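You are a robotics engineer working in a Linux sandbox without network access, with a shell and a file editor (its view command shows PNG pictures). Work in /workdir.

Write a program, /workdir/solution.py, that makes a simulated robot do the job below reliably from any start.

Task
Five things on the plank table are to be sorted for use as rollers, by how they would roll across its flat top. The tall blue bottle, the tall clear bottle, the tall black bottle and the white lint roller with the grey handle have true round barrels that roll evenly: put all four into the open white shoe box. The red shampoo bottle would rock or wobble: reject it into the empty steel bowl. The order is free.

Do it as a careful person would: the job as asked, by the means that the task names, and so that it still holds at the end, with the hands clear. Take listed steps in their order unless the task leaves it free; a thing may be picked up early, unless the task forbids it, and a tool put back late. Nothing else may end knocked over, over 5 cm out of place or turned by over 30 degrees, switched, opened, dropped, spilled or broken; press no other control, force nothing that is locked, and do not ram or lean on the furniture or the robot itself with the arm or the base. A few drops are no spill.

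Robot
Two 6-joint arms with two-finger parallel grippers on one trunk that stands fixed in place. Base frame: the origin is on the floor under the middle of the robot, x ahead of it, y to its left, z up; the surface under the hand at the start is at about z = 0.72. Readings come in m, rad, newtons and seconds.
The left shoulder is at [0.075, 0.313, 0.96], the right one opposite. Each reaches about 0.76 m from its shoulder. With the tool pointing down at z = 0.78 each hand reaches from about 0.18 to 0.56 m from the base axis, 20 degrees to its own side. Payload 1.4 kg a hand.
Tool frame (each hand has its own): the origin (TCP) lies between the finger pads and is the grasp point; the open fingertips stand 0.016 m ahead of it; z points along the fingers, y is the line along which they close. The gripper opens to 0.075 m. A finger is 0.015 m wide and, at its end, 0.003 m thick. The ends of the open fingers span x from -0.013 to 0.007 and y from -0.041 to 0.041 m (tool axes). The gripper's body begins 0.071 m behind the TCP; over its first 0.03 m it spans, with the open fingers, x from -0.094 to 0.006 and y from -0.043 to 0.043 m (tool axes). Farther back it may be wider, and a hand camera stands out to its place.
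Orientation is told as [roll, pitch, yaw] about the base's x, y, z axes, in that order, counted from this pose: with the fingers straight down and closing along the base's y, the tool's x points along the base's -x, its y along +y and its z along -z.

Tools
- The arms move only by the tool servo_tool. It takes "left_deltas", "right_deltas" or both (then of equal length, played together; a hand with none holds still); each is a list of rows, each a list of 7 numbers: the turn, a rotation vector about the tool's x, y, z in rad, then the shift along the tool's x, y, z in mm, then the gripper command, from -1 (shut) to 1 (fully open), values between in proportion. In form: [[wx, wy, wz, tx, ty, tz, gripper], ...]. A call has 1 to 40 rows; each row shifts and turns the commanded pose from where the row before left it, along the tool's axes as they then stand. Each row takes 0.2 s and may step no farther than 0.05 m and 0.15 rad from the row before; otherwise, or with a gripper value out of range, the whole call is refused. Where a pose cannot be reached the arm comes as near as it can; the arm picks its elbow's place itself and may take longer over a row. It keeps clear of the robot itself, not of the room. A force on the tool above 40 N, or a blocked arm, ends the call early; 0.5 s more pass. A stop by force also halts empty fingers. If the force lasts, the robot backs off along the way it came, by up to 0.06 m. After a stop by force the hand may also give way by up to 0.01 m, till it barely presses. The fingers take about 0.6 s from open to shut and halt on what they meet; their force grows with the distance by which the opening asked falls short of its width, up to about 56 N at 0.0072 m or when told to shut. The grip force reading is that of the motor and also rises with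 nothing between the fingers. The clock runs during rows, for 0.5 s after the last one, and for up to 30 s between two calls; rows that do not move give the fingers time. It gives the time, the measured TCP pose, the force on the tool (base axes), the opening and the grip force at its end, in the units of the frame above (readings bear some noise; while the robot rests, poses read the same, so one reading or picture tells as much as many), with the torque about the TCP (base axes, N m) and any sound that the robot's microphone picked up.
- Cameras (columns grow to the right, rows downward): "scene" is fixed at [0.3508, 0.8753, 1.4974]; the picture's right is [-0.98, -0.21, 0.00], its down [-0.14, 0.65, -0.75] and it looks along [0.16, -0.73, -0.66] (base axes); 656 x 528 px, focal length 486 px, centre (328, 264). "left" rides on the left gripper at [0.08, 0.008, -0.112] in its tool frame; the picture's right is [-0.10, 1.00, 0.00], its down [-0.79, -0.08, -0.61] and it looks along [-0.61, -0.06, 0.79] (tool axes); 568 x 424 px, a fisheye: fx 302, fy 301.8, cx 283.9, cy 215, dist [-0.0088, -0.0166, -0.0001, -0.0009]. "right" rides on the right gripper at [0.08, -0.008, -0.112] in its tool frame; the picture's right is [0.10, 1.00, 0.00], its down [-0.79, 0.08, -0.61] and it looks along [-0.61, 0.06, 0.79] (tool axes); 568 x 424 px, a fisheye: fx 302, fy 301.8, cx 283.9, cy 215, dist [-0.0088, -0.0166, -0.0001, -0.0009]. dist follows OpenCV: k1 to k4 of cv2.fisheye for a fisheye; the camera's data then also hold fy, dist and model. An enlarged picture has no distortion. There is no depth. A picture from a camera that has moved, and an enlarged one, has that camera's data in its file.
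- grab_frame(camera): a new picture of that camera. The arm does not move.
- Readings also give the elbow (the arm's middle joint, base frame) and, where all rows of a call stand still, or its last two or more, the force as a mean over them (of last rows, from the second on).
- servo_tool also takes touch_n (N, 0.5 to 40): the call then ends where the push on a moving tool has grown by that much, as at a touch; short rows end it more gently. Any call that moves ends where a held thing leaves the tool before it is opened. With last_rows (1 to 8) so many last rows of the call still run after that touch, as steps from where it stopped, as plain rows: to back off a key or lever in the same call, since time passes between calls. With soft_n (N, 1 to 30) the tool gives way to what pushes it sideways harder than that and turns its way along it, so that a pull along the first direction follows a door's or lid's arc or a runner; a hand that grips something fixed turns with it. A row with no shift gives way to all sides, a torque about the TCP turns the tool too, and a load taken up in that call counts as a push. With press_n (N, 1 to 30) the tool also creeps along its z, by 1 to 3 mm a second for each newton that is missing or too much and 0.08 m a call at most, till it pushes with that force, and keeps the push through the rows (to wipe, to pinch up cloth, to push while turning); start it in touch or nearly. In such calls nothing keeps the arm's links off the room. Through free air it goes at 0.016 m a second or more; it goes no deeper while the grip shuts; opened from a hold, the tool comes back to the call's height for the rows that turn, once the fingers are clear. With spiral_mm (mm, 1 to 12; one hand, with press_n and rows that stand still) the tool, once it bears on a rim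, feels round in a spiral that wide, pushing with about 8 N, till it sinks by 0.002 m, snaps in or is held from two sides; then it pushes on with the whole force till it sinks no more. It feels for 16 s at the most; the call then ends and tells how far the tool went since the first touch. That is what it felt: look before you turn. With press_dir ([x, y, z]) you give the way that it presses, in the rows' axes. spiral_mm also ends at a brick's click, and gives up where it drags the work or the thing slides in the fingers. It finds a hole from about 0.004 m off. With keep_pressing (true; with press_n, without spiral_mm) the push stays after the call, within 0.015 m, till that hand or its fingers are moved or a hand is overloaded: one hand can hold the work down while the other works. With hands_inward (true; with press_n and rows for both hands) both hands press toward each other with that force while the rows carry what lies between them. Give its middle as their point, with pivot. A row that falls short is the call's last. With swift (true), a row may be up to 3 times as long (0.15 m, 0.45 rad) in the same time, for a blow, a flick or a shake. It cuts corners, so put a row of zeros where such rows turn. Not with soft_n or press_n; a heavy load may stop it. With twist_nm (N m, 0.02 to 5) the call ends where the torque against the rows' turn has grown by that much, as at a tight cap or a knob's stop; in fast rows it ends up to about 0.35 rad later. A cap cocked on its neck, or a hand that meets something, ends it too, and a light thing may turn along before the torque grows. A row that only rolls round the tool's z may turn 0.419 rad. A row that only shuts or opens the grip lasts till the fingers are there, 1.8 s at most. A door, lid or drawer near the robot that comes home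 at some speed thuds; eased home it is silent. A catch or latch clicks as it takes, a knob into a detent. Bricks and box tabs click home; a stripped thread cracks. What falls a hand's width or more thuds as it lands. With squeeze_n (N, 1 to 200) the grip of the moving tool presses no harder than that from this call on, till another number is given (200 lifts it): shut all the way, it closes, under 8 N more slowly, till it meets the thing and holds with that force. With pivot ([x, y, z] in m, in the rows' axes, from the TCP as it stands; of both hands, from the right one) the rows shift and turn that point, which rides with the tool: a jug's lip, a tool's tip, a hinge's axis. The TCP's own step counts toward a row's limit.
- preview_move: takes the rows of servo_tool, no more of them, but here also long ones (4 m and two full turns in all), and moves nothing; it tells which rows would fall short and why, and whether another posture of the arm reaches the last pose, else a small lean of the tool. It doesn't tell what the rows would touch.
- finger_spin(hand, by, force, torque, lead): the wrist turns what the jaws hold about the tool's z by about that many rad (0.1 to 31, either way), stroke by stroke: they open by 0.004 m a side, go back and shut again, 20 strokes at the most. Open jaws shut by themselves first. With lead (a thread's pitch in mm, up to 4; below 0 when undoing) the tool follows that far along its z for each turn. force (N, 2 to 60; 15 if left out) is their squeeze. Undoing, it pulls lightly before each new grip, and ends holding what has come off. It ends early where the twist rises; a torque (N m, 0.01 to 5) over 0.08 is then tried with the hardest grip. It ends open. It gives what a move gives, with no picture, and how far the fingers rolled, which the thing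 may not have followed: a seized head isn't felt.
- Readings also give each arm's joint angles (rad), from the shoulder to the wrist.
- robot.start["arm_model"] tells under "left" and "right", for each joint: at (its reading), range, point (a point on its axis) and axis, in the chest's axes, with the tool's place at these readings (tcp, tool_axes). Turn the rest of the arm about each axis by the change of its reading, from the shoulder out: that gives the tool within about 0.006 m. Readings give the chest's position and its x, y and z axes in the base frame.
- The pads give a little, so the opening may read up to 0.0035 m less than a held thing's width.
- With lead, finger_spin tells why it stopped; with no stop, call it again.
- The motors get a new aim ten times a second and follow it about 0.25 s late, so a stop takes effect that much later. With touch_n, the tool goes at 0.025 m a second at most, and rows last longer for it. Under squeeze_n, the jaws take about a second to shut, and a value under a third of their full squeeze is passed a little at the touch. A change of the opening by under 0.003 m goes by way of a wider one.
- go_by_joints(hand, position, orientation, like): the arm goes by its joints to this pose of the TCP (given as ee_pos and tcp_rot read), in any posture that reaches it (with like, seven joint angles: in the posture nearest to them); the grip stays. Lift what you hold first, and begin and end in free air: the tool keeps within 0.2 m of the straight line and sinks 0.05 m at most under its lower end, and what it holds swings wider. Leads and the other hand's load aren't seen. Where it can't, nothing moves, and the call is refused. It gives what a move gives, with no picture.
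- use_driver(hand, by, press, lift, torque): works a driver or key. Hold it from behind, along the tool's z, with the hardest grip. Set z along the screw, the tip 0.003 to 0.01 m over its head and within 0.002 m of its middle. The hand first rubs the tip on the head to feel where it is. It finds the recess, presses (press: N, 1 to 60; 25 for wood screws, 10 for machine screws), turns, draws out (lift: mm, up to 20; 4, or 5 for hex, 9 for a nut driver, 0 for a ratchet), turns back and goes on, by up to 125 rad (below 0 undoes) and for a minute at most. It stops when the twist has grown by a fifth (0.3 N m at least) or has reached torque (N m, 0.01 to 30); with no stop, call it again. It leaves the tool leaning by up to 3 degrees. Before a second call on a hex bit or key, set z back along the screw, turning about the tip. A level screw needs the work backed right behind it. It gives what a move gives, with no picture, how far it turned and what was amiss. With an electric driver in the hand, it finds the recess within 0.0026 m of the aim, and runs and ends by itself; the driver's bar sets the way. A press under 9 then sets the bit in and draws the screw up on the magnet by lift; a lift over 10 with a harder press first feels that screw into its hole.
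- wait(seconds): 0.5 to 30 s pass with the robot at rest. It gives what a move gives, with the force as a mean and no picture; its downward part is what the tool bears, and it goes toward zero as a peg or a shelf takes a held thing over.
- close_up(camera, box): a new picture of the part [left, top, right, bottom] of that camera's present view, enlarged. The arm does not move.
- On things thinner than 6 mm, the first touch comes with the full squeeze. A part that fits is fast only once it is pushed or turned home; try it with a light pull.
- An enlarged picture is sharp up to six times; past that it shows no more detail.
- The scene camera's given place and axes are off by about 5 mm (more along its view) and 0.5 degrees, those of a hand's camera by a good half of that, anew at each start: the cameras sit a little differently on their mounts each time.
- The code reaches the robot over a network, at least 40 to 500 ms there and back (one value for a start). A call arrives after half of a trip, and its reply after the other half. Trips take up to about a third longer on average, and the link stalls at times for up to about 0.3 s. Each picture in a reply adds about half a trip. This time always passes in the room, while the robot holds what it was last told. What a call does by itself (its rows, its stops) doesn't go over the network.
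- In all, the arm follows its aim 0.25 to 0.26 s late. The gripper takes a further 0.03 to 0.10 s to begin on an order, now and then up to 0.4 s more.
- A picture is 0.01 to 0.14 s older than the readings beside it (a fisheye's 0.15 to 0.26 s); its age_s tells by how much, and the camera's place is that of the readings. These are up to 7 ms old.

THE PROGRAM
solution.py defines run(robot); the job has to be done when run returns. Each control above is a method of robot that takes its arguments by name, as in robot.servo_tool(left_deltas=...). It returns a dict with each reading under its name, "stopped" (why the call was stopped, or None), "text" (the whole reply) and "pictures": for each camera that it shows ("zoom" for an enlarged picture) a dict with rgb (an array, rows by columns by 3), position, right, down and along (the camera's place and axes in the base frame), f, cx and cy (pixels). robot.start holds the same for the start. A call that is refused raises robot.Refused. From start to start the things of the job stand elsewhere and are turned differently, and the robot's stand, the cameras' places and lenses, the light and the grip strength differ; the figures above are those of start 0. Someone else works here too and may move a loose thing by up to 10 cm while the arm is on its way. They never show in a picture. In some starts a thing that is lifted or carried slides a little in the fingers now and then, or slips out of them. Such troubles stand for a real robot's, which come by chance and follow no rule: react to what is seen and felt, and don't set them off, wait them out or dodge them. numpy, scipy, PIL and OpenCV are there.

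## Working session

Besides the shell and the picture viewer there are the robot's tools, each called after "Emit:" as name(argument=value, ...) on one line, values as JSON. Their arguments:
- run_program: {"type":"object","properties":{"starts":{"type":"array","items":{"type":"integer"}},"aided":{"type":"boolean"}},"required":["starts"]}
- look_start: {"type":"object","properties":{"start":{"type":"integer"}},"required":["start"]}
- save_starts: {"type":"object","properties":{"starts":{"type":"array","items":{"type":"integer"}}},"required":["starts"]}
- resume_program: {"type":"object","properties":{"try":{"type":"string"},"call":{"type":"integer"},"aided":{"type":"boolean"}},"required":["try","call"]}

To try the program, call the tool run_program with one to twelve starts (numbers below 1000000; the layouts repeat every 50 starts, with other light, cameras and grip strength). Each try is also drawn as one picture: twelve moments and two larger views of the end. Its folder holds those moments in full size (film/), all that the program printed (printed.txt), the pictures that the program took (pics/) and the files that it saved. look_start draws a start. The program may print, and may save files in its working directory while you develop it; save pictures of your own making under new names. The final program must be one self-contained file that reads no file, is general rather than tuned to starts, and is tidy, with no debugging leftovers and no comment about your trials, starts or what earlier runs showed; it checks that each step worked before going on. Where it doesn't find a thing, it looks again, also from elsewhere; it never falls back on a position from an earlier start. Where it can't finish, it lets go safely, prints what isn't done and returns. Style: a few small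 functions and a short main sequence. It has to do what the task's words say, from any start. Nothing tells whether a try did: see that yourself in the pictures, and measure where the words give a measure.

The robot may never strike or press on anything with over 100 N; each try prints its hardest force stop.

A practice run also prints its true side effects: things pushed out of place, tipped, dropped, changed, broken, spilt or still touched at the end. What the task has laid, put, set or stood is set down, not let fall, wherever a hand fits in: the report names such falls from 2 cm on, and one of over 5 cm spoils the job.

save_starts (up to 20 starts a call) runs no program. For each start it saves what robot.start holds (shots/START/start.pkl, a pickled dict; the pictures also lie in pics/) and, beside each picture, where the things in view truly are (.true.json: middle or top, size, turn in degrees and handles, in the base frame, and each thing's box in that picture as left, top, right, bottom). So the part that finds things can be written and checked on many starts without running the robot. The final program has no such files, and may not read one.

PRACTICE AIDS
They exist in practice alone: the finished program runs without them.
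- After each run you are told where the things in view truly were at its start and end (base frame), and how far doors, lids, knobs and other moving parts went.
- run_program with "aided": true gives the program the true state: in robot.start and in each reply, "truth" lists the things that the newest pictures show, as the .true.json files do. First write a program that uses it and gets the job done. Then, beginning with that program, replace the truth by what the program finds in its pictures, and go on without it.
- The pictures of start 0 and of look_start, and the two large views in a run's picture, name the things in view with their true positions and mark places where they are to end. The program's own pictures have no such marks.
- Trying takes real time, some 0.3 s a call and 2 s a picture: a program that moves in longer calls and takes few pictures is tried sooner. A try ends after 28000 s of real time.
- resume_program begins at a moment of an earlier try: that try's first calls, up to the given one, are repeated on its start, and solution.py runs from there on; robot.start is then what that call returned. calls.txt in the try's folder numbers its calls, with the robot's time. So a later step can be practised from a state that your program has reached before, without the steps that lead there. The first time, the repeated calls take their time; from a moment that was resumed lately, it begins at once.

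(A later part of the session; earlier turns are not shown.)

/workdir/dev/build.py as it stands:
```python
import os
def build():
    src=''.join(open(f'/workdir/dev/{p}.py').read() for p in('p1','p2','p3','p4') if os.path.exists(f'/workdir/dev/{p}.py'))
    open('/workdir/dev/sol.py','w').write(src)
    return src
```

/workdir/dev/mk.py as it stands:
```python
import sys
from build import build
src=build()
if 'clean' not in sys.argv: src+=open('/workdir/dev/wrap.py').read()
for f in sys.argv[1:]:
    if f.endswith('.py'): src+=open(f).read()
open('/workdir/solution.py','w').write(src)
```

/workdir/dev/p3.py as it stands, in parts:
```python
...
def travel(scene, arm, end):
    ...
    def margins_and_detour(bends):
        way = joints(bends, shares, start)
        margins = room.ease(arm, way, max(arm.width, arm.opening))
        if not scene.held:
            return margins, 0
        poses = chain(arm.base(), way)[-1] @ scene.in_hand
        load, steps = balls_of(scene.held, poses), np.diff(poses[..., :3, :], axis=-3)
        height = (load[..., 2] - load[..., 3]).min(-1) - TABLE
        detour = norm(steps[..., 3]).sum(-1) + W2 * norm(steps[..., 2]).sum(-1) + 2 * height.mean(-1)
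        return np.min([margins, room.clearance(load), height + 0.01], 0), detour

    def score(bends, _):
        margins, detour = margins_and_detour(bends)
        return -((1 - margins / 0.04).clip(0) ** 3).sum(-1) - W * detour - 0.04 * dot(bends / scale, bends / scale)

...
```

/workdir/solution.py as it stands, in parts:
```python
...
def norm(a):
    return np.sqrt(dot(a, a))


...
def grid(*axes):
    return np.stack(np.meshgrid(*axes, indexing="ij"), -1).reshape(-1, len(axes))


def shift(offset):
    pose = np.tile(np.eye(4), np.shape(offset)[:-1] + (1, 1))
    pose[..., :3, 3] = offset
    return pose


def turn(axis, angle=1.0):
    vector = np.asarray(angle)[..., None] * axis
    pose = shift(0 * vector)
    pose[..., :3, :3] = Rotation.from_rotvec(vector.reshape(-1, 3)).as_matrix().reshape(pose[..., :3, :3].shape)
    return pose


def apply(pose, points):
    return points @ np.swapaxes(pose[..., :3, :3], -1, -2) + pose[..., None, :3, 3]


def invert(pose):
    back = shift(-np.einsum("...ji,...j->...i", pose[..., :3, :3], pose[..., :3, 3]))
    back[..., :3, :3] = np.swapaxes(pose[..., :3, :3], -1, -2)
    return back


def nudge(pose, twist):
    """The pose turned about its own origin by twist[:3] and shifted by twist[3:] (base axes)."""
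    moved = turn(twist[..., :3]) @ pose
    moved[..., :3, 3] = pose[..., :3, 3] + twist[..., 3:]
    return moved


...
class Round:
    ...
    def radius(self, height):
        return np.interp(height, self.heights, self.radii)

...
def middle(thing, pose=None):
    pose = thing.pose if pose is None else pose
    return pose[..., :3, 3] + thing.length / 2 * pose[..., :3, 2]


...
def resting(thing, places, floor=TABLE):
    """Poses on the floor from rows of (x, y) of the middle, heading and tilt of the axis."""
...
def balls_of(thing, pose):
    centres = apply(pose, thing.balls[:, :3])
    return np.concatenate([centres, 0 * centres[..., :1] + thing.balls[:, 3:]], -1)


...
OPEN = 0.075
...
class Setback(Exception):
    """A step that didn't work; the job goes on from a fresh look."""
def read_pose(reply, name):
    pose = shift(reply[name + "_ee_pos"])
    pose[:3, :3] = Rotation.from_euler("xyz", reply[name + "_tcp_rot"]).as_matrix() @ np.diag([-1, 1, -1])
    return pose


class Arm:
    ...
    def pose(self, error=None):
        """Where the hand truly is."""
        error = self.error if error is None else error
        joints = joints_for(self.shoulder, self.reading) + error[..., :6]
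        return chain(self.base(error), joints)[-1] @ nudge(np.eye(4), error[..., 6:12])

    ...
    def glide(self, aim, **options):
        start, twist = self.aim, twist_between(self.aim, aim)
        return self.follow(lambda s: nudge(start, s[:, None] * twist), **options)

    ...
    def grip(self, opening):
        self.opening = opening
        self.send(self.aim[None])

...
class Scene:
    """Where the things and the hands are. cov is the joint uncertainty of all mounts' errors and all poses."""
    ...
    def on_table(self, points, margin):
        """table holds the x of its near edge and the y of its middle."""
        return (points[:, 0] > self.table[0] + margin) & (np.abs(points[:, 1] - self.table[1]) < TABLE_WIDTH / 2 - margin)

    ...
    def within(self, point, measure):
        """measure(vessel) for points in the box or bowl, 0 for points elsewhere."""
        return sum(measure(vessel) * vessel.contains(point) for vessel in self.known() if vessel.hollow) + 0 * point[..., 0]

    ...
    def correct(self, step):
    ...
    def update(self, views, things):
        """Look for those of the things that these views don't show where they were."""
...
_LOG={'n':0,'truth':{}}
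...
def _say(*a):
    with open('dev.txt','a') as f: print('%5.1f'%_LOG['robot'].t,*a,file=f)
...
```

```bash
cd /workdir/dev; python3 - <<'E'
s=open('p3.py').read()
s=s.replace('W=10\nW2=.2\n','').replace('W2 * norm','0.25 * norm').replace('W * detour','7 * detour')
open('p3.py','w').write(s)
E
cat > hack.py <<'E'


# ---- practice only: lay down or drop a thing once
_HACK={136:('lay','clear bottle'),49:('lay','red shampoo bottle'),3:('drop','clear bottle'),101:('drop','red shampoo bottle'),58:('lay','blue bottle')}
_put=put
def put(scene,arm,thing,opening,targets):
    yaw=[round(o['yaw']) for o in scene.robot.start['truth'] if o['name']=='lint roller'][0]
    how,name=_HACK.get(yaw,(None,None))
    if name!=thing.name or _LOG.get('hacked'): return _put(scene,arm,thing,opening,targets)
    _LOG['hacked']=1;_say('HACK',how,name)
    if how=='lay':
        near=np.arange(-4,5);places=grid(near*.03,near*.03,np.arange(0,2*np.pi,np.pi/8),[np.pi/2])+[*middle(thing)[:2],0,0]
        poses=resting(thing,places);ok=(scene.within(places[:,:3],lambda v:1)==0)&scene.on_table(poses[:,:3,3],.05)&scene.on_table(places,.07)
        poses=poses[ok];return _put(scene,arm,thing,opening,lambda:(poses,-.01*norm(middle(thing,poses)-middle(thing))))
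    global set_down
    keep=set_down
    def set_down(scene,arm,tool,height):
        arm.glide(nudge(arm.aim,np.array([.3,0,0,0,0,.01])));arm.grip(opening);arm.grip(0);raise Setback('hack drop')
    try: _put(scene,arm,thing,opening,targets)
    finally: set_down=keep
E
tail -5 p3.py; python3 mk.py hack.py; python3 -c "import ast;ast.parse(open('/workdir/solution.py').read())"
```

```text
            bends = climb(score, np.vstack([bends, RANDOM.normal(size=(500, 18)) * scale]), 0.4 * np.diag(scale), 6, 24)
    margins = margins_and_detour(bends)[0]
    if margins.min() < min(0.003, margins[[0, -1]].min() - 0.003):
        raise Setback(f"the {arm.name} arm finds no free way")
    arm.follow(lambda s: chain(arm.shoulder, joints(bends, s, aim) - offsets)[-1])
```

Emit:
run_program(starts=[69,3,5,6,7,9], aided=true)

```text
start 69: the program crashed; ended at 0 s after 0 calls; force stops 0; side effects: none; picture: runs/015_start69/film.png
truly, at the start (base frame, m): lint roller middle [0.532, 0.36, 0.746], turned -68.0 degrees; shoe box middle [0.662, 0.055, 0.778], turned 90.0 degrees; empty black bottle middle [0.444, -0.061, 0.829], turned -9.0 degrees; empty clear bottle middle [0.465, 0.035, 0.819], turned -166.0 degrees; empty blue bottle middle [0.478, 0.149, 0.839], turned 39.0 degrees; red shampoo bottle middle [0.508, -0.15, 0.794], turned 102.0 degrees; bright steel rinse bowl middle [0.498, -0.364, 0.748], turned 76.0 degrees; lid middle [0.444, -0.061, 0.933], turned -9.0 degrees; lid middle [0.465, 0.035, 0.913], turned -166.0 degrees; lid middle [0.508, -0.15, 0.863], turned 102.0 degrees; lid middle [0.478, 0.149, 0.953], turned 39.0 degrees
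truly, at the end (base frame, m): lint roller middle [0.532, 0.36, 0.746], turned -68.0 degrees; shoe box middle [0.662, 0.055, 0.778], turned 90.0 degrees; empty black bottle middle [0.444, -0.061, 0.829], turned -9.0 degrees; empty clear bottle middle [0.465, 0.035, 0.819], turned -166.0 degrees; empty blue bottle middle [0.478, 0.149, 0.839], turned 39.0 degrees; red shampoo bottle middle [0.508, -0.15, 0.794], turned 102.0 degrees; bright steel rinse bowl middle [0.498, -0.364, 0.748], turned 76.0 degrees; lid middle [0.444, -0.061, 0.933], turned -9.0 degrees; lid middle [0.465, 0.035, 0.913], turned -166.0 degrees; lid middle [0.508, -0.15, 0.863], turned 102.0 degrees; lid middle [0.478, 0.149, 0.953], turned 39.0 degrees
Traceback (most recent call last):
  File "solution.py", line 1199, in run
    try: _run(_LOG['robot'])
         ~~~~^^^^^^^^^^^^^^^
  File "solution.py", line 1114, in run
    survey(scene, idle)
    ~~~~~~^^^^^^^^^^^^^
  File "solution.py", line 990, in survey
    go_to_lookout(scene, number)
    ~~~~~~~~~~~~~^^^^^^^^^^^^^^^
  File "solution.py", line 983, in go_to_lookout
    travel(scene, arm, shift([x, y * arm.side, z]) @ turn(Z, 0.14 + heading * arm.side) @ turn(Y, np.pi - lean))
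    ~~~~~~^^^^^^^^^^^^^^^^^^^^^^^^^^^^^^^^^^^^^^^^^^^^^^^^^^^^^^^^^^^^^^^^^^^^^^^^^^^^^^^^^^^^^^^^^^^^^^^^^^^^^^
  File "solution.py", line 968, in travel
    arm.follow(lambda s: chain(arm.shoulder, joints(bends, s, aim) - offsets)[-1])
    ~~~~~~~~~~^^^^^^^^^^^^^^^^^^^^^^^^^^^^^^^^^^^^^^^^^^^^^^^^^^^^^^^^^^^^^^^^^^^^
  File "solution.py", line 1181, in _follow2
    m=f.f_locals['margins'](f.f_locals['bends'])*1000
      ~~~~~~~~~~~~~~~~~~~~~^^^^^^^^^^^^^^^^^^^^^
TypeError: 'numpy.ndarray' object is not callable

start 3: the program crashed; ended at 0 s after 0 calls; force stops 0; side effects: none; picture: runs/015_start3/film.png
truly, at the start (base frame, m): lint roller middle [0.548, 0.424, 0.746], turned 136.0 degrees; shoe box middle [0.662, 0.105, 0.778], turned 90.0 degrees; empty black bottle middle [0.602, -0.111, 0.829], turned 168.0 degrees; empty clear bottle middle [0.488, 0.106, 0.819], turned 89.0 degrees; empty blue bottle middle [0.506, 0.242, 0.839], turned -136.0 degrees; red shampoo bottle middle [0.505, -0.103, 0.794], turned 20.0 degrees; bright steel rinse bowl middle [0.512, -0.359, 0.748], turned 90.0 degrees; lid middle [0.488, 0.106, 0.913], turned 89.0 degrees; lid middle [0.506, 0.242, 0.953], turned -136.0 degrees; lid middle [0.505, -0.103, 0.863], turned 20.0 degrees; lid middle [0.602, -0.111, 0.933], turned 168.0 degrees
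truly, at the end (base frame, m): lint roller middle [0.548, 0.424, 0.746], turned 136.0 degrees; shoe box middle [0.662, 0.105, 0.778], turned 90.0 degrees; empty black bottle middle [0.602, -0.111, 0.829], turned 168.0 degrees; empty clear bottle middle [0.488, 0.106, 0.819], turned 89.0 degrees; empty blue bottle middle [0.506, 0.242, 0.839], turned -136.0 degrees; red shampoo bottle middle [0.505, -0.103, 0.794], turned 20.0 degrees; bright steel rinse bowl middle [0.512, -0.359, 0.748], turned 90.0 degrees; lid middle [0.488, 0.106, 0.913], turned 89.0 degrees; lid middle [0.506, 0.242, 0.953], turned -136.0 degrees; lid middle [0.505, -0.103, 0.863], turned 20.0 degrees; lid middle [0.602, -0.111, 0.933], turned 168.0 degrees
Traceback (most recent call last):
  File "solution.py", line 1199, in run
    try: _run(_LOG['robot'])
         ~~~~^^^^^^^^^^^^^^^
  File "solution.py", line 1114, in run
    survey(scene, idle)
    ~~~~~~^^^^^^^^^^^^^
  File "solution.py", line 990, in survey
    go_to_lookout(scene, number)
    ~~~~~~~~~~~~~^^^^^^^^^^^^^^^
  File "solution.py", line 983, in go_to_lookout
    travel(scene, arm, shift([x, y * arm.side, z]) @ turn(Z, 0.14 + heading * arm.side) @ turn(Y, np.pi - lean))
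    ~~~~~~^^^^^^^^^^^^^^^^^^^^^^^^^^^^^^^^^^^^^^^^^^^^^^^^^^^^^^^^^^^^^^^^^^^^^^^^^^^^^^^^^^^^^^^^^^^^^^^^^^^^^^
  File "solution.py", line 968, in travel
    arm.follow(lambda s: chain(arm.shoulder, joints(bends, s, aim) - offsets)[-1])
    ~~~~~~~~~~^^^^^^^^^^^^^^^^^^^^^^^^^^^^^^^^^^^^^^^^^^^^^^^^^^^^^^^^^^^^^^^^^^^^
  File "solution.py", line 1181, in _follow2
    m=f.f_locals['margins'](f.f_locals['bends'])*1000
      ~~~~~~~~~~~~~~~~~~~~~^^^^^^^^^^^^^^^^^^^^^
TypeError: 'numpy.ndarray' object is not callable

start 5: the program crashed; ended at 0 s after 0 calls; force stops 0; side effects: none; picture: runs/015_start5/film.png
truly, at the start (base frame, m): lint roller middle [0.516, 0.376, 0.746], turned 49.0 degrees; shoe box middle [0.662, 0.105, 0.778], turned 90.0 degrees; empty black bottle middle [0.517, -0.036, 0.829], turned 10.0 degrees; empty clear bottle middle [0.446, 0.091, 0.819], turned -14.0 degrees; empty blue bottle middle [0.476, 0.181, 0.839], turned -60.0 degrees; red shampoo bottle middle [0.503, -0.144, 0.794], turned 94.0 degrees; bright steel rinse bowl middle [0.534, -0.343, 0.748], turned -17.0 degrees; lid middle [0.517, -0.036, 0.933], turned 10.0 degrees; lid middle [0.503, -0.144, 0.863], turned 94.0 degrees; lid middle [0.446, 0.091, 0.913], turned -14.0 degrees; lid middle [0.476, 0.181, 0.953], turned -60.0 degrees
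truly, at the end (base frame, m): lint roller middle [0.516, 0.376, 0.746], turned 49.0 degrees; shoe box middle [0.662, 0.105, 0.778], turned 90.0 degrees; empty black bottle middle [0.517, -0.036, 0.829], turned 10.0 degrees; empty clear bottle middle [0.446, 0.091, 0.819], turned -14.0 degrees; empty blue bottle middle [0.476, 0.181, 0.839], turned -60.0 degrees; red shampoo bottle middle [0.503, -0.144, 0.794], turned 94.0 degrees; bright steel rinse bowl middle [0.534, -0.343, 0.748], turned -17.0 degrees; lid middle [0.517, -0.036, 0.933], turned 10.0 degrees; lid middle [0.503, -0.144, 0.863], turned 94.0 degrees; lid middle [0.446, 0.091, 0.913], turned -14.0 degrees; lid middle [0.476, 0.181, 0.953], turned -60.0 degrees
Traceback (most recent call last):
  File "solution.py", line 1199, in run
    try: _run(_LOG['robot'])
         ~~~~^^^^^^^^^^^^^^^
  File "solution.py", line 1114, in run
    survey(scene, idle)
    ~~~~~~^^^^^^^^^^^^^
  File "solution.py", line 990, in survey
    go_to_lookout(scene, number)
    ~~~~~~~~~~~~~^^^^^^^^^^^^^^^
  File "solution.py", line 983, in go_to_lookout
    travel(scene, arm, shift([x, y * arm.side, z]) @ turn(Z, 0.14 + heading * arm.side) @ turn(Y, np.pi - lean))
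    ~~~~~~^^^^^^^^^^^^^^^^^^^^^^^^^^^^^^^^^^^^^^^^^^^^^^^^^^^^^^^^^^^^^^^^^^^^^^^^^^^^^^^^^^^^^^^^^^^^^^^^^^^^^^
  File "solution.py", line 968, in travel
    arm.follow(lambda s: chain(arm.shoulder, joints(bends, s, aim) - offsets)[-1])
    ~~~~~~~~~~^^^^^^^^^^^^^^^^^^^^^^^^^^^^^^^^^^^^^^^^^^^^^^^^^^^^^^^^^^^^^^^^^^^^
  File "solution.py", line 1181, in _follow2
    m=f.f_locals['margins'](f.f_locals['bends'])*1000
      ~~~~~~~~~~~~~~~~~~~~~^^^^^^^^^^^^^^^^^^^^^
TypeError: 'numpy.ndarray' object is not callable

start 6: the program crashed; ended at 0 s after 0 calls; force stops 0; side effects: none; picture: runs/015_start6/film.png
truly, at the start (base frame, m): lint roller middle [0.471, 0.347, 0.746], turned 3.0 degrees; shoe box middle [0.612, 0.105, 0.778], turned 90.0 degrees; empty black bottle middle [0.438, -0.031, 0.829], turned -96.0 degrees; empty clear bottle middle [0.391, 0.121, 0.819], turned -75.0 degrees; empty blue bottle middle [0.452, 0.209, 0.839], turned -110.0 degrees; red shampoo bottle middle [0.46, -0.125, 0.794], turned 85.0 degrees; bright steel rinse bowl middle [0.472, -0.337, 0.748], turned -158.0 degrees; lid middle [0.438, -0.031, 0.933], turned -97.0 degrees; lid middle [0.46, -0.125, 0.863], turned 85.0 degrees; lid middle [0.391, 0.121, 0.913], turned -76.0 degrees; lid middle [0.452, 0.209, 0.953], turned -110.0 degrees
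truly, at the end (base frame, m): lint roller middle [0.471, 0.347, 0.746], turned 3.0 degrees; shoe box middle [0.612, 0.105, 0.778], turned 90.0 degrees; empty black bottle middle [0.438, -0.031, 0.829], turned -96.0 degrees; empty clear bottle middle [0.391, 0.121, 0.819], turned -75.0 degrees; empty blue bottle middle [0.452, 0.209, 0.839], turned -110.0 degrees; red shampoo bottle middle [0.46, -0.125, 0.794], turned 85.0 degrees; bright steel rinse bowl middle [0.472, -0.337, 0.748], turned -158.0 degrees; lid middle [0.438, -0.031, 0.933], turned -97.0 degrees; lid middle [0.46, -0.125, 0.863], turned 85.0 degrees; lid middle [0.391, 0.121, 0.913], turned -76.0 degrees; lid middle [0.452, 0.209, 0.953], turned -110.0 degrees
Traceback (most recent call last):
  File "solution.py", line 1199, in run
    try: _run(_LOG['robot'])
         ~~~~^^^^^^^^^^^^^^^
  File "solution.py", line 1114, in run
    survey(scene, idle)
    ~~~~~~^^^^^^^^^^^^^
  File "solution.py", line 990, in survey
    go_to_lookout(scene, number)
    ~~~~~~~~~~~~~^^^^^^^^^^^^^^^
  File "solution.py", line 983, in go_to_lookout
    travel(scene, arm, shift([x, y * arm.side, z]) @ turn(Z, 0.14 + heading * arm.side) @ turn(Y, np.pi - lean))
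    ~~~~~~^^^^^^^^^^^^^^^^^^^^^^^^^^^^^^^^^^^^^^^^^^^^^^^^^^^^^^^^^^^^^^^^^^^^^^^^^^^^^^^^^^^^^^^^^^^^^^^^^^^^^^
  File "solution.py", line 968, in travel
    arm.follow(lambda s: chain(arm.shoulder, joints(bends, s, aim) - offsets)[-1])
    ~~~~~~~~~~^^^^^^^^^^^^^^^^^^^^^^^^^^^^^^^^^^^^^^^^^^^^^^^^^^^^^^^^^^^^^^^^^^^^
  File "solution.py", line 1181, in _follow2
    m=f.f_locals['margins'](f.f_locals['bends'])*1000
      ~~~~~~~~~~~~~~~~~~~~~^^^^^^^^^^^^^^^^^^^^^
TypeError: 'numpy.ndarray' object is not callable

start 7: the program crashed; ended at 0 s after 0 calls; force stops 0; side effects: none; picture: runs/015_start7/film.png
truly, at the start (base frame, m): lint roller middle [0.444, 0.35, 0.746], turned 101.0 degrees; shoe box middle [0.612, 0.105, 0.778], turned 90.0 degrees; empty black bottle middle [0.42, 0.01, 0.829], turned -162.0 degrees; empty clear bottle middle [0.395, 0.116, 0.819], turned 1.0 degrees; empty blue bottle middle [0.47, 0.17, 0.839], turned 90.0 degrees; red shampoo bottle middle [0.389, -0.118, 0.794], turned 14.0 degrees; bright steel rinse bowl middle [0.463, -0.308, 0.748], turned 75.0 degrees; lid middle [0.42, 0.01, 0.933], turned -162.0 degrees; lid middle [0.389, -0.118, 0.863], turned 14.0 degrees; lid middle [0.395, 0.116, 0.913], turned 0.0 degrees; lid middle [0.47, 0.17, 0.953], turned 90.0 degrees
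truly, at the end (base frame, m): lint roller middle [0.444, 0.35, 0.746], turned 101.0 degrees; shoe box middle [0.612, 0.105, 0.778], turned 90.0 degrees; empty black bottle middle [0.42, 0.01, 0.829], turned -162.0 degrees; empty clear bottle middle [0.395, 0.116, 0.819], turned 1.0 degrees; empty blue bottle middle [0.47, 0.17, 0.839], turned 90.0 degrees; red shampoo bottle middle [0.389, -0.118, 0.794], turned 14.0 degrees; bright steel rinse bowl middle [0.463, -0.308, 0.748], turned 75.0 degrees; lid middle [0.42, 0.01, 0.933], turned -162.0 degrees; lid middle [0.389, -0.118, 0.863], turned 14.0 degrees; lid middle [0.395, 0.116, 0.913], turned 0.0 degrees; lid middle [0.47, 0.17, 0.953], turned 90.0 degrees
Traceback (most recent call last):
  File "solution.py", line 1199, in run
    try: _run(_LOG['robot'])
         ~~~~^^^^^^^^^^^^^^^
  File "solution.py", line 1114, in run
    survey(scene, idle)
    ~~~~~~^^^^^^^^^^^^^
  File "solution.py", line 990, in survey
    go_to_lookout(scene, number)
    ~~~~~~~~~~~~~^^^^^^^^^^^^^^^
  File "solution.py", line 983, in go_to_lookout
    travel(scene, arm, shift([x, y * arm.side, z]) @ turn(Z, 0.14 + heading * arm.side) @ turn(Y, np.pi - lean))
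    ~~~~~~^^^^^^^^^^^^^^^^^^^^^^^^^^^^^^^^^^^^^^^^^^^^^^^^^^^^^^^^^^^^^^^^^^^^^^^^^^^^^^^^^^^^^^^^^^^^^^^^^^^^^^
  File "solution.py", line 968, in travel
    arm.follow(lambda s: chain(arm.shoulder, joints(bends, s, aim) - offsets)[-1])
    ~~~~~~~~~~^^^^^^^^^^^^^^^^^^^^^^^^^^^^^^^^^^^^^^^^^^^^^^^^^^^^^^^^^^^^^^^^^^^^
  File "solution.py", line 1181, in _follow2
    m=f.f_locals['margins'](f.f_locals['bends'])*1000
      ~~~~~~~~~~~~~~~~~~~~~^^^^^^^^^^^^^^^^^^^^^
TypeError: 'numpy.ndarray' object is not callable

start 9: the program crashed; ended at 0 s after 0 calls; force stops 0; side effects: none; picture: runs/015_start9/film.png
truly, at the start (base frame, m): lint roller middle [0.526, 0.438, 0.746], turned 58.0 degrees; shoe box middle [0.662, 0.105, 0.778], turned 90.0 degrees; empty black bottle middle [0.464, -0.019, 0.829], turned 33.0 degrees; empty clear bottle middle [0.513, 0.083, 0.819], turned 1.0 degrees; empty blue bottle middle [0.501, 0.194, 0.839], turned 119.0 degrees; red shampoo bottle middle [0.452, -0.121, 0.794], turned -1.0 degrees; bright steel rinse bowl middle [0.562, -0.409, 0.748], turned 93.0 degrees; lid middle [0.452, -0.121, 0.863], turned -1.0 degrees; lid middle [0.501, 0.194, 0.953], turned 119.0 degrees; lid middle [0.513, 0.083, 0.913], turned 1.0 degrees; lid middle [0.464, -0.019, 0.933], turned 33.0 degrees; green basket middle [0.752, -0.244, 0.751], turned 93.0 degrees; clothes peg jaw middle [0.755, -0.277, 0.729], turned to -0.0 degrees (shut 0.0, open 15.0); clothes peg middle [0.751, -0.27, 0.729], turned -177.0 degrees; clothes peg jaw middle [0.758, -0.304, 0.729], turned to -0.0 degrees (shut 0.0, open 15.0); clothes peg middle [0.754, -0.297, 0.729], turned 176.0 degrees
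truly, at the end (base frame, m): lint roller middle [0.526, 0.438, 0.746], turned 58.0 degrees; shoe box middle [0.662, 0.105, 0.778], turned 90.0 degrees; empty black bottle middle [0.464, -0.019, 0.829], turned 33.0 degrees; empty clear bottle middle [0.513, 0.083, 0.819], turned 1.0 degrees; empty blue bottle middle [0.501, 0.194, 0.839], turned 119.0 degrees; red shampoo bottle middle [0.452, -0.121, 0.794], turned -1.0 degrees; bright steel rinse bowl middle [0.562, -0.409, 0.748], turned 93.0 degrees; lid middle [0.452, -0.121, 0.863], turned -1.0 degrees; lid middle [0.501, 0.194, 0.953], turned 119.0 degrees; lid middle [0.513, 0.083, 0.913], turned 1.0 degrees; lid middle [0.464, -0.019, 0.933], turned 33.0 degrees; green basket middle [0.752, -0.244, 0.751], turned 93.0 degrees; clothes peg jaw middle [0.755, -0.277, 0.729], turned to -0.0 degrees (shut 0.0, open 15.0); clothes peg middle [0.751, -0.27, 0.729], turned -177.0 degrees; clothes peg jaw middle [0.758, -0.304, 0.729], turned to -0.0 degrees (shut 0.0, open 15.0); clothes peg middle [0.754, -0.297, 0.729], turned 176.0 degrees
truly, parts that move: clothes peg jaw turns from 0 (shut) to 15 (open) degrees: -0 at the start, -0 to -0 on the way, -0 at the end; clothes peg jaw turns from 0 (shut) to 15 (open) degrees: -0 at the start, -0 to -0 on the way, -0 at the end
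Traceback (most recent call last):
  File "solution.py", line 1199, in run
    try: _run(_LOG['robot'])
         ~~~~^^^^^^^^^^^^^^^
  File "solution.py", line 1114, in run
    survey(scene, idle)
    ~~~~~~^^^^^^^^^^^^^
  File "solution.py", line 990, in survey
    go_to_lookout(scene, number)
    ~~~~~~~~~~~~~^^^^^^^^^^^^^^^
  File "solution.py", line 983, in go_to_lookout
    travel(scene, arm, shift([x, y * arm.side, z]) @ turn(Z, 0.14 + heading * arm.side) @ turn(Y, np.pi - lean))
    ~~~~~~^^^^^^^^^^^^^^^^^^^^^^^^^^^^^^^^^^^^^^^^^^^^^^^^^^^^^^^^^^^^^^^^^^^^^^^^^^^^^^^^^^^^^^^^^^^^^^^^^^^^^^
  File "solution.py", line 968, in travel
    arm.follow(lambda s: chain(arm.shoulder, joints(bends, s, aim) - offsets)[-1])
    ~~~~~~~~~~^^^^^^^^^^^^^^^^^^^^^^^^^^^^^^^^^^^^^^^^^^^^^^^^^^^^^^^^^^^^^^^^^^^^
  File "solution.py", line 1181, in _follow2
    m=f.f_locals['margins'](f.f_locals['bends'])*1000
      ~~~~~~~~~~~~~~~~~~~~~^^^^^^^^^^^^^^^^^^^^^
TypeError: 'numpy.ndarray' object is not callable
```

```bash
cd /workdir/dev; sed -i "s/m=f.f_locals\['margins'\](f.f_locals\['bends'\])\*1000/m=f.f_locals['margins']*1000/" wrap.py; rm -rf ../runs/015_*; cat > smoke.py <<'E'
# runs solution.py against a kinematic stand-in (no pictures: looks take the model as it is)
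from util import *
import os,runpy,tempfile
from scipy.spatial.transform import Rotation as Ro
R='/workdir/runs/'+(sys.argv[1] if sys.argv[1:] else '014_start53');start=pickle.load(open(R+'/start.pkl','rb'));L=pickle.load(open(R+'/look00.pkl','rb'))
os.chdir(tempfile.mkdtemp());src=open('/workdir/solution.py').read();G={'__name__':'sol'};exec(compile(src,'solution.py','exec'),G)
class M: pass
S=M();S.__dict__.update(G);SC=[]
class Robot:
    Refused=KeyError
    def __init__(s): s.start=start;s.P={n:S.read_pose(start,n) for n in('left','right')};s.w=dict(left=.075,right=.075);s.t=0
    def out(s):
        o=dict(t=s.t,stopped=None,text='',truth=list(L['truth'].values()))
        for n,P in s.P.items(): o.update({n+'_ee_pos':P[:3,3].tolist(),n+'_tcp_rot':Ro.from_matrix(P[:3,:3]@np.diag([-1,1,-1])).as_euler('xyz'),n+'_gripper_width':s.w[n],n+'_wrist_force':[0,0,0]})
        return o
    def grab_frame(s,camera): return dict(s.out(),pictures={camera:L['pics'][camera]})
    def servo_tool(s,touch_n=None,**k):
        (n,rows),=k.items();n=n[:-7];sc=SC[0] if SC else None;assert 1<=len(rows)<=40
        for r in rows:
            assert np.linalg.norm(r[:3])<=.15 and np.linalg.norm(r[3:6])<=50 and abs(r[6])<=1
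            P=s.P[n]@S.shift(np.array(r[3:6])/1000)@S.turn(np.array(r[:3]));s.t+=.2
            if sc and sc.held and sc.holder.name==n:
                a=sc.holder;a.reading=P;T=a.pose()@sc.in_hand;low=(T[2,3]+(sc.held.heights*T[2,2]-sc.held.radii*np.sqrt(max(1-T[2,2]**2,0))).min())
                P=S.shift(max(.722-low,0)*S.Z)@P
            s.P[n]=P;s.w[n]=(r[6]+1)*.0375
        if s.w[n]==0:
            a=[a for a in sc.arms if a.name==n][0];p=a.pose()[:3,3]
            t=sc.held or min(sc.jobs,key=lambda t:S.norm(S.balls_of(t,t.pose)[:,:3]-p).min());s.w[n]=2*t.radius((S.invert(sc.in_hand)[2,3] if sc.held else S.apply(S.invert(t.pose),p[None])[0,2]))-.002
        return s.out()
real=S.Scene.take_in
def take_in(sc,views):
    if not SC: SC.append(sc);real(sc,views)
    sc.correct(0*sc.moved)
S.Scene.take_in=take_in;fc=S.Scene.find_clutter
S.Scene.find_clutter=lambda sc,v:None if len(sc.clutter) else fc(sc,v)
G['run'](Robot())
if os.path.exists('dev.txt'): os.system('grep -v " L[0-9]\|GRASP" dev.txt')
E
python3 mk.py hack.py; export OMP_NUM_THREADS=1; (python3 smoke.py 014_start53 > s0.txt 2>&1 & python3 smoke.py 014_start55 > s1.txt 2>&1; wait); cat s0.txt s1.txt | cut -c1-150
```

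```text
/workdir/dev/smoke.py:37: SyntaxWarning: invalid escape sequence '\|'
  if os.path.exists('dev.txt'): os.system('grep -v " L[0-9]\|GRASP" dev.txt')
  0.0 TRAVEL go_to_lookout l 4 6 8 11 14 17 20 23 25 28 30 min 4
  8.4 MOVE red shampoo bottle right merit 24 h 0.138 gamma 55 
 29.2 RELEASE red shampoo bottle at [ 513. -364.  722.] tilt 0.0 w 0.027999999999999997
 33.8 MOVE clear bottle left merit 23 h 0.187 gamma 25 
 41.8 HACK lay clear bottle
 53.6 RELEASE clear bottle at [529. 164. 752.] tilt 90.0 w 0.03
 60.8 MOVE clear bottle left merit 21 h 0.187 gamma 10 
 90.2 RELEASE clear bottle at [651.  12. 722.] tilt 0.0 w 0.03
 97.0 MOVE black bottle left merit 21 h 0.207 gamma 25 
127.2 RELEASE black bottle at [651.  97. 722.] tilt 0.0 w 0.03
133.0 MOVE blue bottle left merit 18 h 0.227 gamma 25 
158.4 RELEASE blue bottle at [682. 181. 722.] tilt 0.0 w 0.03
164.0 MOVE lint roller left merit 14 h 0.062 gamma -5 staged
188.4 RELEASE lint roller at [559. 351. 748.] tilt 90.0 w 0.048999999999999995
196.6 MOVE lint roller left merit 16 h 0.175 gamma 10 
230.2 RELEASE lint roller at [617. 207. 722.] tilt 0.0 w 0.025803646112930907
236.4 END real 80s cpu 79s
All five things are sorted.
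/workdir/dev/smoke.py:37: SyntaxWarning: invalid escape sequence '\|'
  if os.path.exists('dev.txt'): os.system('grep -v " L[0-9]\|GRASP" dev.txt')
  0.0 TRAVEL go_to_lookout l 3 5 7 10 13 16 19 22 25 28 30 min 3
  5.0 MOVE red shampoo bottle right merit 24 h 0.138 gamma 55 
 13.0 HACK lay red shampoo bottle
 13.0 SETBACK there is no room for the red shampoo bottle
 24.8 RELEASE red shampoo bottle at [ 535. -338.  722.] tilt 0.0 w 0.027999999999999997
 29.4 MOVE clear bottle left merit 23 h 0.187 gamma 25 
 53.0 RELEASE clear bottle at [647.  26. 722.] tilt 0.0 w 0.03
 60.2 MOVE black bottle left merit 21 h 0.207 gamma 25 
 87.2 RELEASE black bottle at [646. 111. 722.] tilt 0.0 w 0.03
 93.0 MOVE blue bottle left merit 18 h 0.227 gamma 25 
119.0 RELEASE blue bottle at [676. 196. 722.] tilt 0.0 w 0.03
124.6 MOVE lint roller left merit 15 h 0.068 gamma 170 staged
142.0 RELEASE lint roller at [555. 483. 747.] tilt 90.0 w 0.048999999999999995
148.2 MOVE lint roller left merit 16 h 0.176 gamma 40 
183.8 RELEASE lint roller at [610. 221. 722.] tilt 0.0 w 0.02585614938424821
188.8 END real 68s cpu 68s
there is no room for the red shampoo bottle
All five things are sorted.
```

```bash
cd /workdir/dev; sed -i 's/os.system(.grep -v/os.system(r'"'"'grep -v/' smoke.py; python3 - <<'E'
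s=open('hack.py').read()
s=s.replace("49:('lay',","49:('tip',").replace("    global set_down\n","""    if how=='tip':
        arm.glide(nudge(arm.aim,np.array([0,.5,0,.09,-.03,-.03])));arm.grip(OPEN);arm.glide(shift(.04*Z)@arm.aim);arm.grip(0);raise Setback('hack tip')
    global set_down
""")
open('hack.py','w').write(s)
E
python3 mk.py hack.py; python3 -c "import ast;ast.parse(open('/workdir/solution.py').read())"
```

```text
(no output)
```

Emit:
run_program(starts=[69,3,5,6,7,9], aided=true)

```text
start 69: the program ran to its end; ended at 361 s after 198 calls; force stops 0; side effects: none; picture: runs/016_start69/film.png
truly, at the start (base frame, m): lint roller middle [0.532, 0.36, 0.746], turned -68.0 degrees; shoe box middle [0.662, 0.055, 0.778], turned 90.0 degrees; empty black bottle middle [0.444, -0.061, 0.829], turned -9.0 degrees; empty clear bottle middle [0.465, 0.035, 0.819], turned -166.0 degrees; empty blue bottle middle [0.478, 0.149, 0.839], turned 39.0 degrees; red shampoo bottle middle [0.508, -0.15, 0.794], turned 102.0 degrees; bright steel rinse bowl middle [0.498, -0.364, 0.748], turned 76.0 degrees; lid middle [0.444, -0.061, 0.933], turned -9.0 degrees; lid middle [0.465, 0.035, 0.913], turned -166.0 degrees; lid middle [0.508, -0.15, 0.863], turned 102.0 degrees; lid middle [0.478, 0.149, 0.953], turned 39.0 degrees
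truly, at the end (base frame, m): lint roller middle [0.623, 0.026, 0.832], turned 149.0 degrees; shoe box middle [0.662, 0.055, 0.778], turned 90.0 degrees; empty black bottle middle [0.69, 0.073, 0.833], turned 4.0 degrees; empty clear bottle middle [0.655, -0.03, 0.823], turned -166.0 degrees; empty blue bottle middle [0.655, 0.14, 0.843], turned 50.0 degrees; red shampoo bottle middle [0.501, -0.362, 0.798], turned 64.0 degrees; bright steel rinse bowl middle [0.498, -0.364, 0.748], turned 76.0 degrees; lid middle [0.501, -0.362, 0.867], turned 64.0 degrees; lid middle [0.655, 0.14, 0.957], turned 50.0 degrees
truly, parts that move: clothes peg jaw turns from 0 (shut) to 15 (open) degrees: -0 at the start, -0 to -0 on the way, -0 at the end; clothes peg jaw turns from 0 (shut) to 15 (open) degrees: -0 at the start, -0 to -0 on the way, -0 at the end; clothes peg jaw turns from 0 (shut) to 15 (open) degrees: -0 at the start, -0 to -0 on the way, -0 at the end; clothes peg jaw turns from 0 (shut) to 15 (open) degrees: -0 at the start, -0 to -0 on the way, -0 at the end; clothes peg jaw turns from 0 (shut) to 15 (open) degrees: -0 at the start, -0 to -0 on the way, -0 at the end; glass case lid turns from 0 (shut) to 105 (open) degrees: -0 at the start, -0 to -0 on the way, -0 at the end; soap pump slides from 0 (shut) to 13 (open) mm: -0 at the start, -0 to -0 on the way, -0 at the end; drying time dial turns from -60 (shut) to 60 (open) degrees: -60 at the start, -60 to -60 on the way, -60 at the end
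All five things are sorted.

start 3: the program ran to its end; ended at 674 s after 309 calls; force stops 0; side effects: none; picture: runs/016_start3/film.png
truly, at the start (base frame, m): lint roller middle [0.548, 0.424, 0.746], turned 136.0 degrees; shoe box middle [0.662, 0.105, 0.778], turned 90.0 degrees; empty black bottle middle [0.602, -0.111, 0.829], turned 168.0 degrees; empty clear bottle middle [0.488, 0.106, 0.819], turned 89.0 degrees; empty blue bottle middle [0.506, 0.242, 0.839], turned -136.0 degrees; red shampoo bottle middle [0.505, -0.103, 0.794], turned 20.0 degrees; bright steel rinse bowl middle [0.512, -0.359, 0.748], turned 90.0 degrees; lid middle [0.488, 0.106, 0.913], turned 89.0 degrees; lid middle [0.506, 0.242, 0.953], turned -136.0 degrees; lid middle [0.505, -0.103, 0.863], turned 20.0 degrees; lid middle [0.602, -0.111, 0.933], turned 168.0 degrees
truly, at the end (base frame, m): lint roller middle [0.616, 0.192, 0.832], turned 165.0 degrees; shoe box middle [0.662, 0.105, 0.778], turned 90.0 degrees; empty black bottle middle [0.684, 0.103, 0.833], turned -166.0 degrees; empty clear bottle middle [0.658, 0.018, 0.823], turned 94.0 degrees; empty blue bottle middle [0.693, 0.186, 0.843], turned -137.0 degrees; red shampoo bottle middle [0.517, -0.358, 0.798], turned -14.0 degrees; bright steel rinse bowl middle [0.512, -0.359, 0.748], turned 90.0 degrees; lid middle [0.517, -0.358, 0.867], turned -14.0 degrees; lid middle [0.693, 0.186, 0.957], turned -137.0 degrees
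truly, parts that move: clothes peg jaw turns from 0 (shut) to 15 (open) degrees: -0 at the start, -0 to -0 on the way, -0 at the end; clothes peg jaw turns from 0 (shut) to 15 (open) degrees: -0 at the start, -0 to -0 on the way, -0 at the end; clothes peg jaw turns from 0 (shut) to 15 (open) degrees: -0 at the start, -0 to -0 on the way, -0 at the end; clothes peg jaw turns from 0 (shut) to 15 (open) degrees: -0 at the start, -0 to -0 on the way, -0 at the end; clothes peg jaw turns from 0 (shut) to 15 (open) degrees: -0 at the start, -0 to -0 on the way, -0 at the end; clothes peg jaw turns from 0 (shut) to 15 (open) degrees: -0 at the start, -0 to -0 on the way, -0 at the end; glass case lid turns from 0 (shut) to 105 (open) degrees: -0 at the start, -0 to -0 on the way, -0 at the end; soap pump slides from 0 (shut) to 13 (open) mm: -0 at the start, -0 to -0 on the way, -0 at the end
All five things are sorted.

start 5: the program ran to its end; ended at 524 s after 259 calls; force stops 0; side effects: none; picture: runs/016_start5/film.png
truly, at the start (base frame, m): lint roller middle [0.516, 0.376, 0.746], turned 49.0 degrees; shoe box middle [0.662, 0.105, 0.778], turned 90.0 degrees; empty black bottle middle [0.517, -0.036, 0.829], turned 10.0 degrees; empty clear bottle middle [0.446, 0.091, 0.819], turned -14.0 degrees; empty blue bottle middle [0.476, 0.181, 0.839], turned -60.0 degrees; red shampoo bottle middle [0.503, -0.144, 0.794], turned 94.0 degrees; bright steel rinse bowl middle [0.534, -0.343, 0.748], turned -17.0 degrees; lid middle [0.517, -0.036, 0.933], turned 10.0 degrees; lid middle [0.503, -0.144, 0.863], turned 94.0 degrees; lid middle [0.446, 0.091, 0.913], turned -14.0 degrees; lid middle [0.476, 0.181, 0.953], turned -60.0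 degrees
truly, at the end (base frame, m): lint roller middle [0.62, 0.168, 0.832], turned 164.0 degrees; shoe box middle [0.662, 0.105, 0.778], turned 90.0 degrees; empty black bottle middle [0.654, 0.101, 0.833], turned 48.0 degrees; empty clear bottle middle [0.657, 0.018, 0.823], turned -27.0 degrees; empty blue bottle middle [0.688, 0.189, 0.843], turned -60.0 degrees; red shampoo bottle middle [0.54, -0.344, 0.798], turned 79.0 degrees; bright steel rinse bowl middle [0.534, -0.343, 0.748], turned -17.0 degrees; lid middle [0.54, -0.344, 0.867], turned 79.0 degrees; lid middle [0.688, 0.189, 0.957], turned -60.0 degrees; lid middle [0.654, 0.101, 0.937], turned 48.0 degrees
truly, parts that move: clothes peg jaw turns from 0 (shut) to 15 (open) degrees: -0 at the start, -0 to -0 on the way, -0 at the end; clothes peg jaw turns from 0 (shut) to 15 (open) degrees: -0 at the start, -0 to -0 on the way, -0 at the end; clothes peg jaw turns from 0 (shut) to 15 (open) degrees: -0 at the start, -0 to -0 on the way, -0 at the end; clothes peg jaw turns from 0 (shut) to 15 (open) degrees: -0 at the start, -0 to -0 on the way, -0 at the end; clothes peg jaw turns from 0 (shut) to 15 (open) degrees: -0 at the start, -0 to -0 on the way, -0 at the end; clothes peg jaw turns from 0 (shut) to 15 (open) degrees: -0 at the start, -0 to -0 on the way, -0 at the end; glass case lid turns from 0 (shut) to 105 (open) degrees: -0 at the start, -0 to -0 on the way, -0 at the end; soap pump slides from 0 (shut) to 13 (open) mm: -0 at the start, -0 to -0 on the way, -0 at the end
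hack tip
the right hand has lost its load
All five things are sorted.

start 6: the program ran to its end; ended at 386 s after 203 calls; force stops 0; side effects: none; picture: runs/016_start6/film.png
truly, at the start (base frame, m): lint roller middle [0.471, 0.347, 0.746], turned 3.0 degrees; shoe box middle [0.612, 0.105, 0.778], turned 90.0 degrees; empty black bottle middle [0.438, -0.031, 0.829], turned -96.0 degrees; empty clear bottle middle [0.391, 0.121, 0.819], turned -75.0 degrees; empty blue bottle middle [0.452, 0.209, 0.839], turned -110.0 degrees; red shampoo bottle middle [0.46, -0.125, 0.794], turned 85.0 degrees; bright steel rinse bowl middle [0.472, -0.337, 0.748], turned -158.0 degrees; lid middle [0.438, -0.031, 0.933], turned -97.0 degrees; lid middle [0.46, -0.125, 0.863], turned 85.0 degrees; lid middle [0.391, 0.121, 0.913], turned -76.0 degrees; lid middle [0.452, 0.209, 0.953], turned -110.0 degrees
truly, at the end (base frame, m): lint roller middle [0.562, 0.21, 0.832], turned 101.0 degrees; shoe box middle [0.612, 0.104, 0.778], turned 90.0 degrees; empty black bottle middle [0.633, 0.188, 0.833], turned -96.0 degrees; empty clear bottle middle [0.621, 0.029, 0.801], turned -50.0 degrees; empty blue bottle middle [0.571, 0.146, 0.843], turned -123.0 degrees; red shampoo bottle middle [0.478, -0.334, 0.798], turned 40.0 degrees; bright steel rinse bowl middle [0.472, -0.337, 0.748], turned -158.0 degrees; lid middle [0.478, -0.334, 0.867], turned 40.0 degrees; lid middle [0.571, 0.146, 0.957], turned -123.0 degrees; lid middle [0.633, 0.188, 0.937], turned -96.0 degrees
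truly, parts that move: clothes peg jaw turns from 0 (shut) to 15 (open) degrees: -0 at the start, -0 to -0 on the way, -0 at the end; clothes peg jaw turns from 0 (shut) to 15 (open) degrees: -0 at the start, -0 to -0 on the way, -0 at the end; clothes peg jaw turns from 0 (shut) to 15 (open) degrees: -0 at the start, -0 to -0 on the way, -0 at the end; clothes peg jaw turns from 0 (shut) to 15 (open) degrees: -0 at the start, -0 to -0 on the way, -0 at the end; clothes peg jaw turns from 0 (shut) to 15 (open) degrees: -0 at the start, -0 to -0 on the way, -0 at the end; clothes peg jaw turns from 0 (shut) to 15 (open) degrees: -0 at the start, -0 to -0 on the way, -0 at the end; soap pump slides from 0 (shut) to 13 (open) mm: -0 at the start, -0 to -0 on the way, -0 at the end; glass case lid turns from 0 (shut) to 105 (open) degrees: -0 at the start, -0 to -0 on the way, -0 at the end
stopped in row 1 (right hand): the held thing left the tool; the commanded pose is now the measured one
the right hand has lost its load
hack drop
the left hand has lost its load
All five things are sorted.

start 7: the program ran to its end; ended at 526 s after 257 calls; force stops 0; side effects: none; picture: runs/016_start7/film.png
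truly, at the start (base frame, m): lint roller middle [0.444, 0.35, 0.746], turned 101.0 degrees; shoe box middle [0.612, 0.105, 0.778], turned 90.0 degrees; empty black bottle middle [0.42, 0.01, 0.829], turned -162.0 degrees; empty clear bottle middle [0.395, 0.116, 0.819], turned 1.0 degrees; empty blue bottle middle [0.47, 0.17, 0.839], turned 90.0 degrees; red shampoo bottle middle [0.389, -0.118, 0.794], turned 14.0 degrees; bright steel rinse bowl middle [0.463, -0.308, 0.748], turned 75.0 degrees; lid middle [0.42, 0.01, 0.933], turned -162.0 degrees; lid middle [0.389, -0.118, 0.863], turned 14.0 degrees; lid middle [0.395, 0.116, 0.913], turned 0.0 degrees; lid middle [0.47, 0.17, 0.953], turned 90.0 degrees
truly, at the end (base frame, m): lint roller middle [0.569, 0.014, 0.832], turned 75.0 degrees; shoe box middle [0.612, 0.105, 0.778], turned 90.0 degrees; empty black bottle middle [0.601, 0.108, 0.833], turned -175.0 degrees; empty clear bottle middle [0.636, 0.017, 0.823], turned 1.0 degrees; empty blue bottle middle [0.634, 0.188, 0.843], turned 77.0 degrees; red shampoo bottle middle [0.459, -0.29, 0.798], turned -8.0 degrees; bright steel rinse bowl middle [0.463, -0.307, 0.748], turned 75.0 degrees; lid middle [0.459, -0.29, 0.867], turned -8.0 degrees; lid middle [0.634, 0.188, 0.957], turned 77.0 degrees; lid middle [0.601, 0.108, 0.937], turned -175.0 degrees
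truly, parts that move: clothes peg jaw turns from 0 (shut) to 15 (open) degrees: -0 at the start, -0 to -0 on the way, -0 at the end; clothes peg jaw turns from 0 (shut) to 15 (open) degrees: -0 at the start, -0 to -0 on the way, -0 at the end; clothes peg jaw turns from 0 (shut) to 15 (open) degrees: -0 at the start, -0 to -0 on the way, -0 at the end; clothes peg jaw turns from 0 (shut) to 15 (open) degrees: -0 at the start, -0 to -0 on the way, -0 at the end; clothes peg jaw turns from 0 (shut) to 15 (open) degrees: -0 at the start, -0 to -0 on the way, -0 at the end; glass case lid turns from 0 (shut) to 105 (open) degrees: -0 at the start, -0 to -0 on the way, -0 at the end; soap pump slides from 0 (shut) to 13 (open) mm: -0 at the start, -0 to -0 on the way, -0 at the end; drying time dial turns from -60 (shut) to 60 (open) degrees: -60 at the start, -60 to -60 on the way, -60 at the end
hack drop
the right hand has lost its load
the lint roller is not where it was
stopped in row 21 (left hand): the held thing left the tool; the commanded pose is now the measured one
the left hand has lost its load
All five things are sorted.

start 9: the program ran to its end; ended at 566 s after 285 calls; force stops 0; side effects: none; picture: runs/016_start9/film.png
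truly, at the start (base frame, m): lint roller middle [0.526, 0.438, 0.746], turned 58.0 degrees; shoe box middle [0.662, 0.105, 0.778], turned 90.0 degrees; empty black bottle middle [0.464, -0.019, 0.829], turned 33.0 degrees; empty clear bottle middle [0.513, 0.083, 0.819], turned 1.0 degrees; empty blue bottle middle [0.501, 0.194, 0.839], turned 119.0 degrees; red shampoo bottle middle [0.452, -0.121, 0.794], turned -1.0 degrees; bright steel rinse bowl middle [0.562, -0.409, 0.748], turned 93.0 degrees; lid middle [0.452, -0.121, 0.863], turned -1.0 degrees; lid middle [0.501, 0.194, 0.953], turned 119.0 degrees; lid middle [0.513, 0.083, 0.913], turned 1.0 degrees; lid middle [0.464, -0.019, 0.933], turned 33.0 degrees; green basket middle [0.752, -0.244, 0.751], turned 93.0 degrees; clothes peg jaw middle [0.755, -0.277, 0.729], turned to -0.0 degrees (shut 0.0, open 15.0); clothes peg middle [0.751, -0.27, 0.729], turned -177.0 degrees; clothes peg jaw middle [0.758, -0.304, 0.729], turned to -0.0 degrees (shut 0.0, open 15.0); clothes peg middle [0.754, -0.297, 0.729], turned 176.0 degrees
truly, at the end (base frame, m): lint roller middle [0.613, 0.059, 0.832], turned -146.0 degrees; shoe box middle [0.662, 0.105, 0.778], turned 90.0 degrees; empty black bottle middle [0.653, 0.101, 0.833], turned 70.0 degrees; empty clear bottle middle [0.653, 0.019, 0.823], turned -12.0 degrees; empty blue bottle middle [0.627, 0.21, 0.843], turned 114.0 degrees; red shampoo bottle middle [0.565, -0.41, 0.798], turned -41.0 degrees; bright steel rinse bowl middle [0.562, -0.409, 0.748], turned 93.0 degrees; lid middle [0.627, 0.21, 0.957], turned 114.0 degrees; lid middle [0.565, -0.41, 0.867], turned -41.0 degrees; lid middle [0.653, 0.101, 0.937], turned 70.0 degrees
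truly, parts that move: clothes peg jaw turns from 0 (shut) to 15 (open) degrees: -0 at the start, -0 to -0 on the way, -0 at the end; clothes peg jaw turns from 0 (shut) to 15 (open) degrees: -0 at the start, -0 to -0 on the way, -0 at the end; clothes peg jaw turns from 0 (shut) to 15 (open) degrees: -0 at the start, -0 to -0 on the way, -0 at the end; clothes peg jaw turns from 0 (shut) to 15 (open) degrees: -0 at the start, -0 to -0 on the way, -0 at the end; clothes peg jaw turns from 0 (shut) to 15 (open) degrees: -0 at the start, -0 to -0 on the way, -0 at the end; clothes peg jaw turns from 0 (shut) to 15 (open) degrees: -0 at the start, -0 to -0 on the way, -0 at the end; glass case lid turns from 0 (shut) to 105 (open) degrees: -0 at the start, -0 to -0 on the way, -0 at the end; soap pump slides from 0 (shut) to 13 (open) mm: -0 at the start, -0 to -0 on the way, -0 at the end
All five things are sorted.
```

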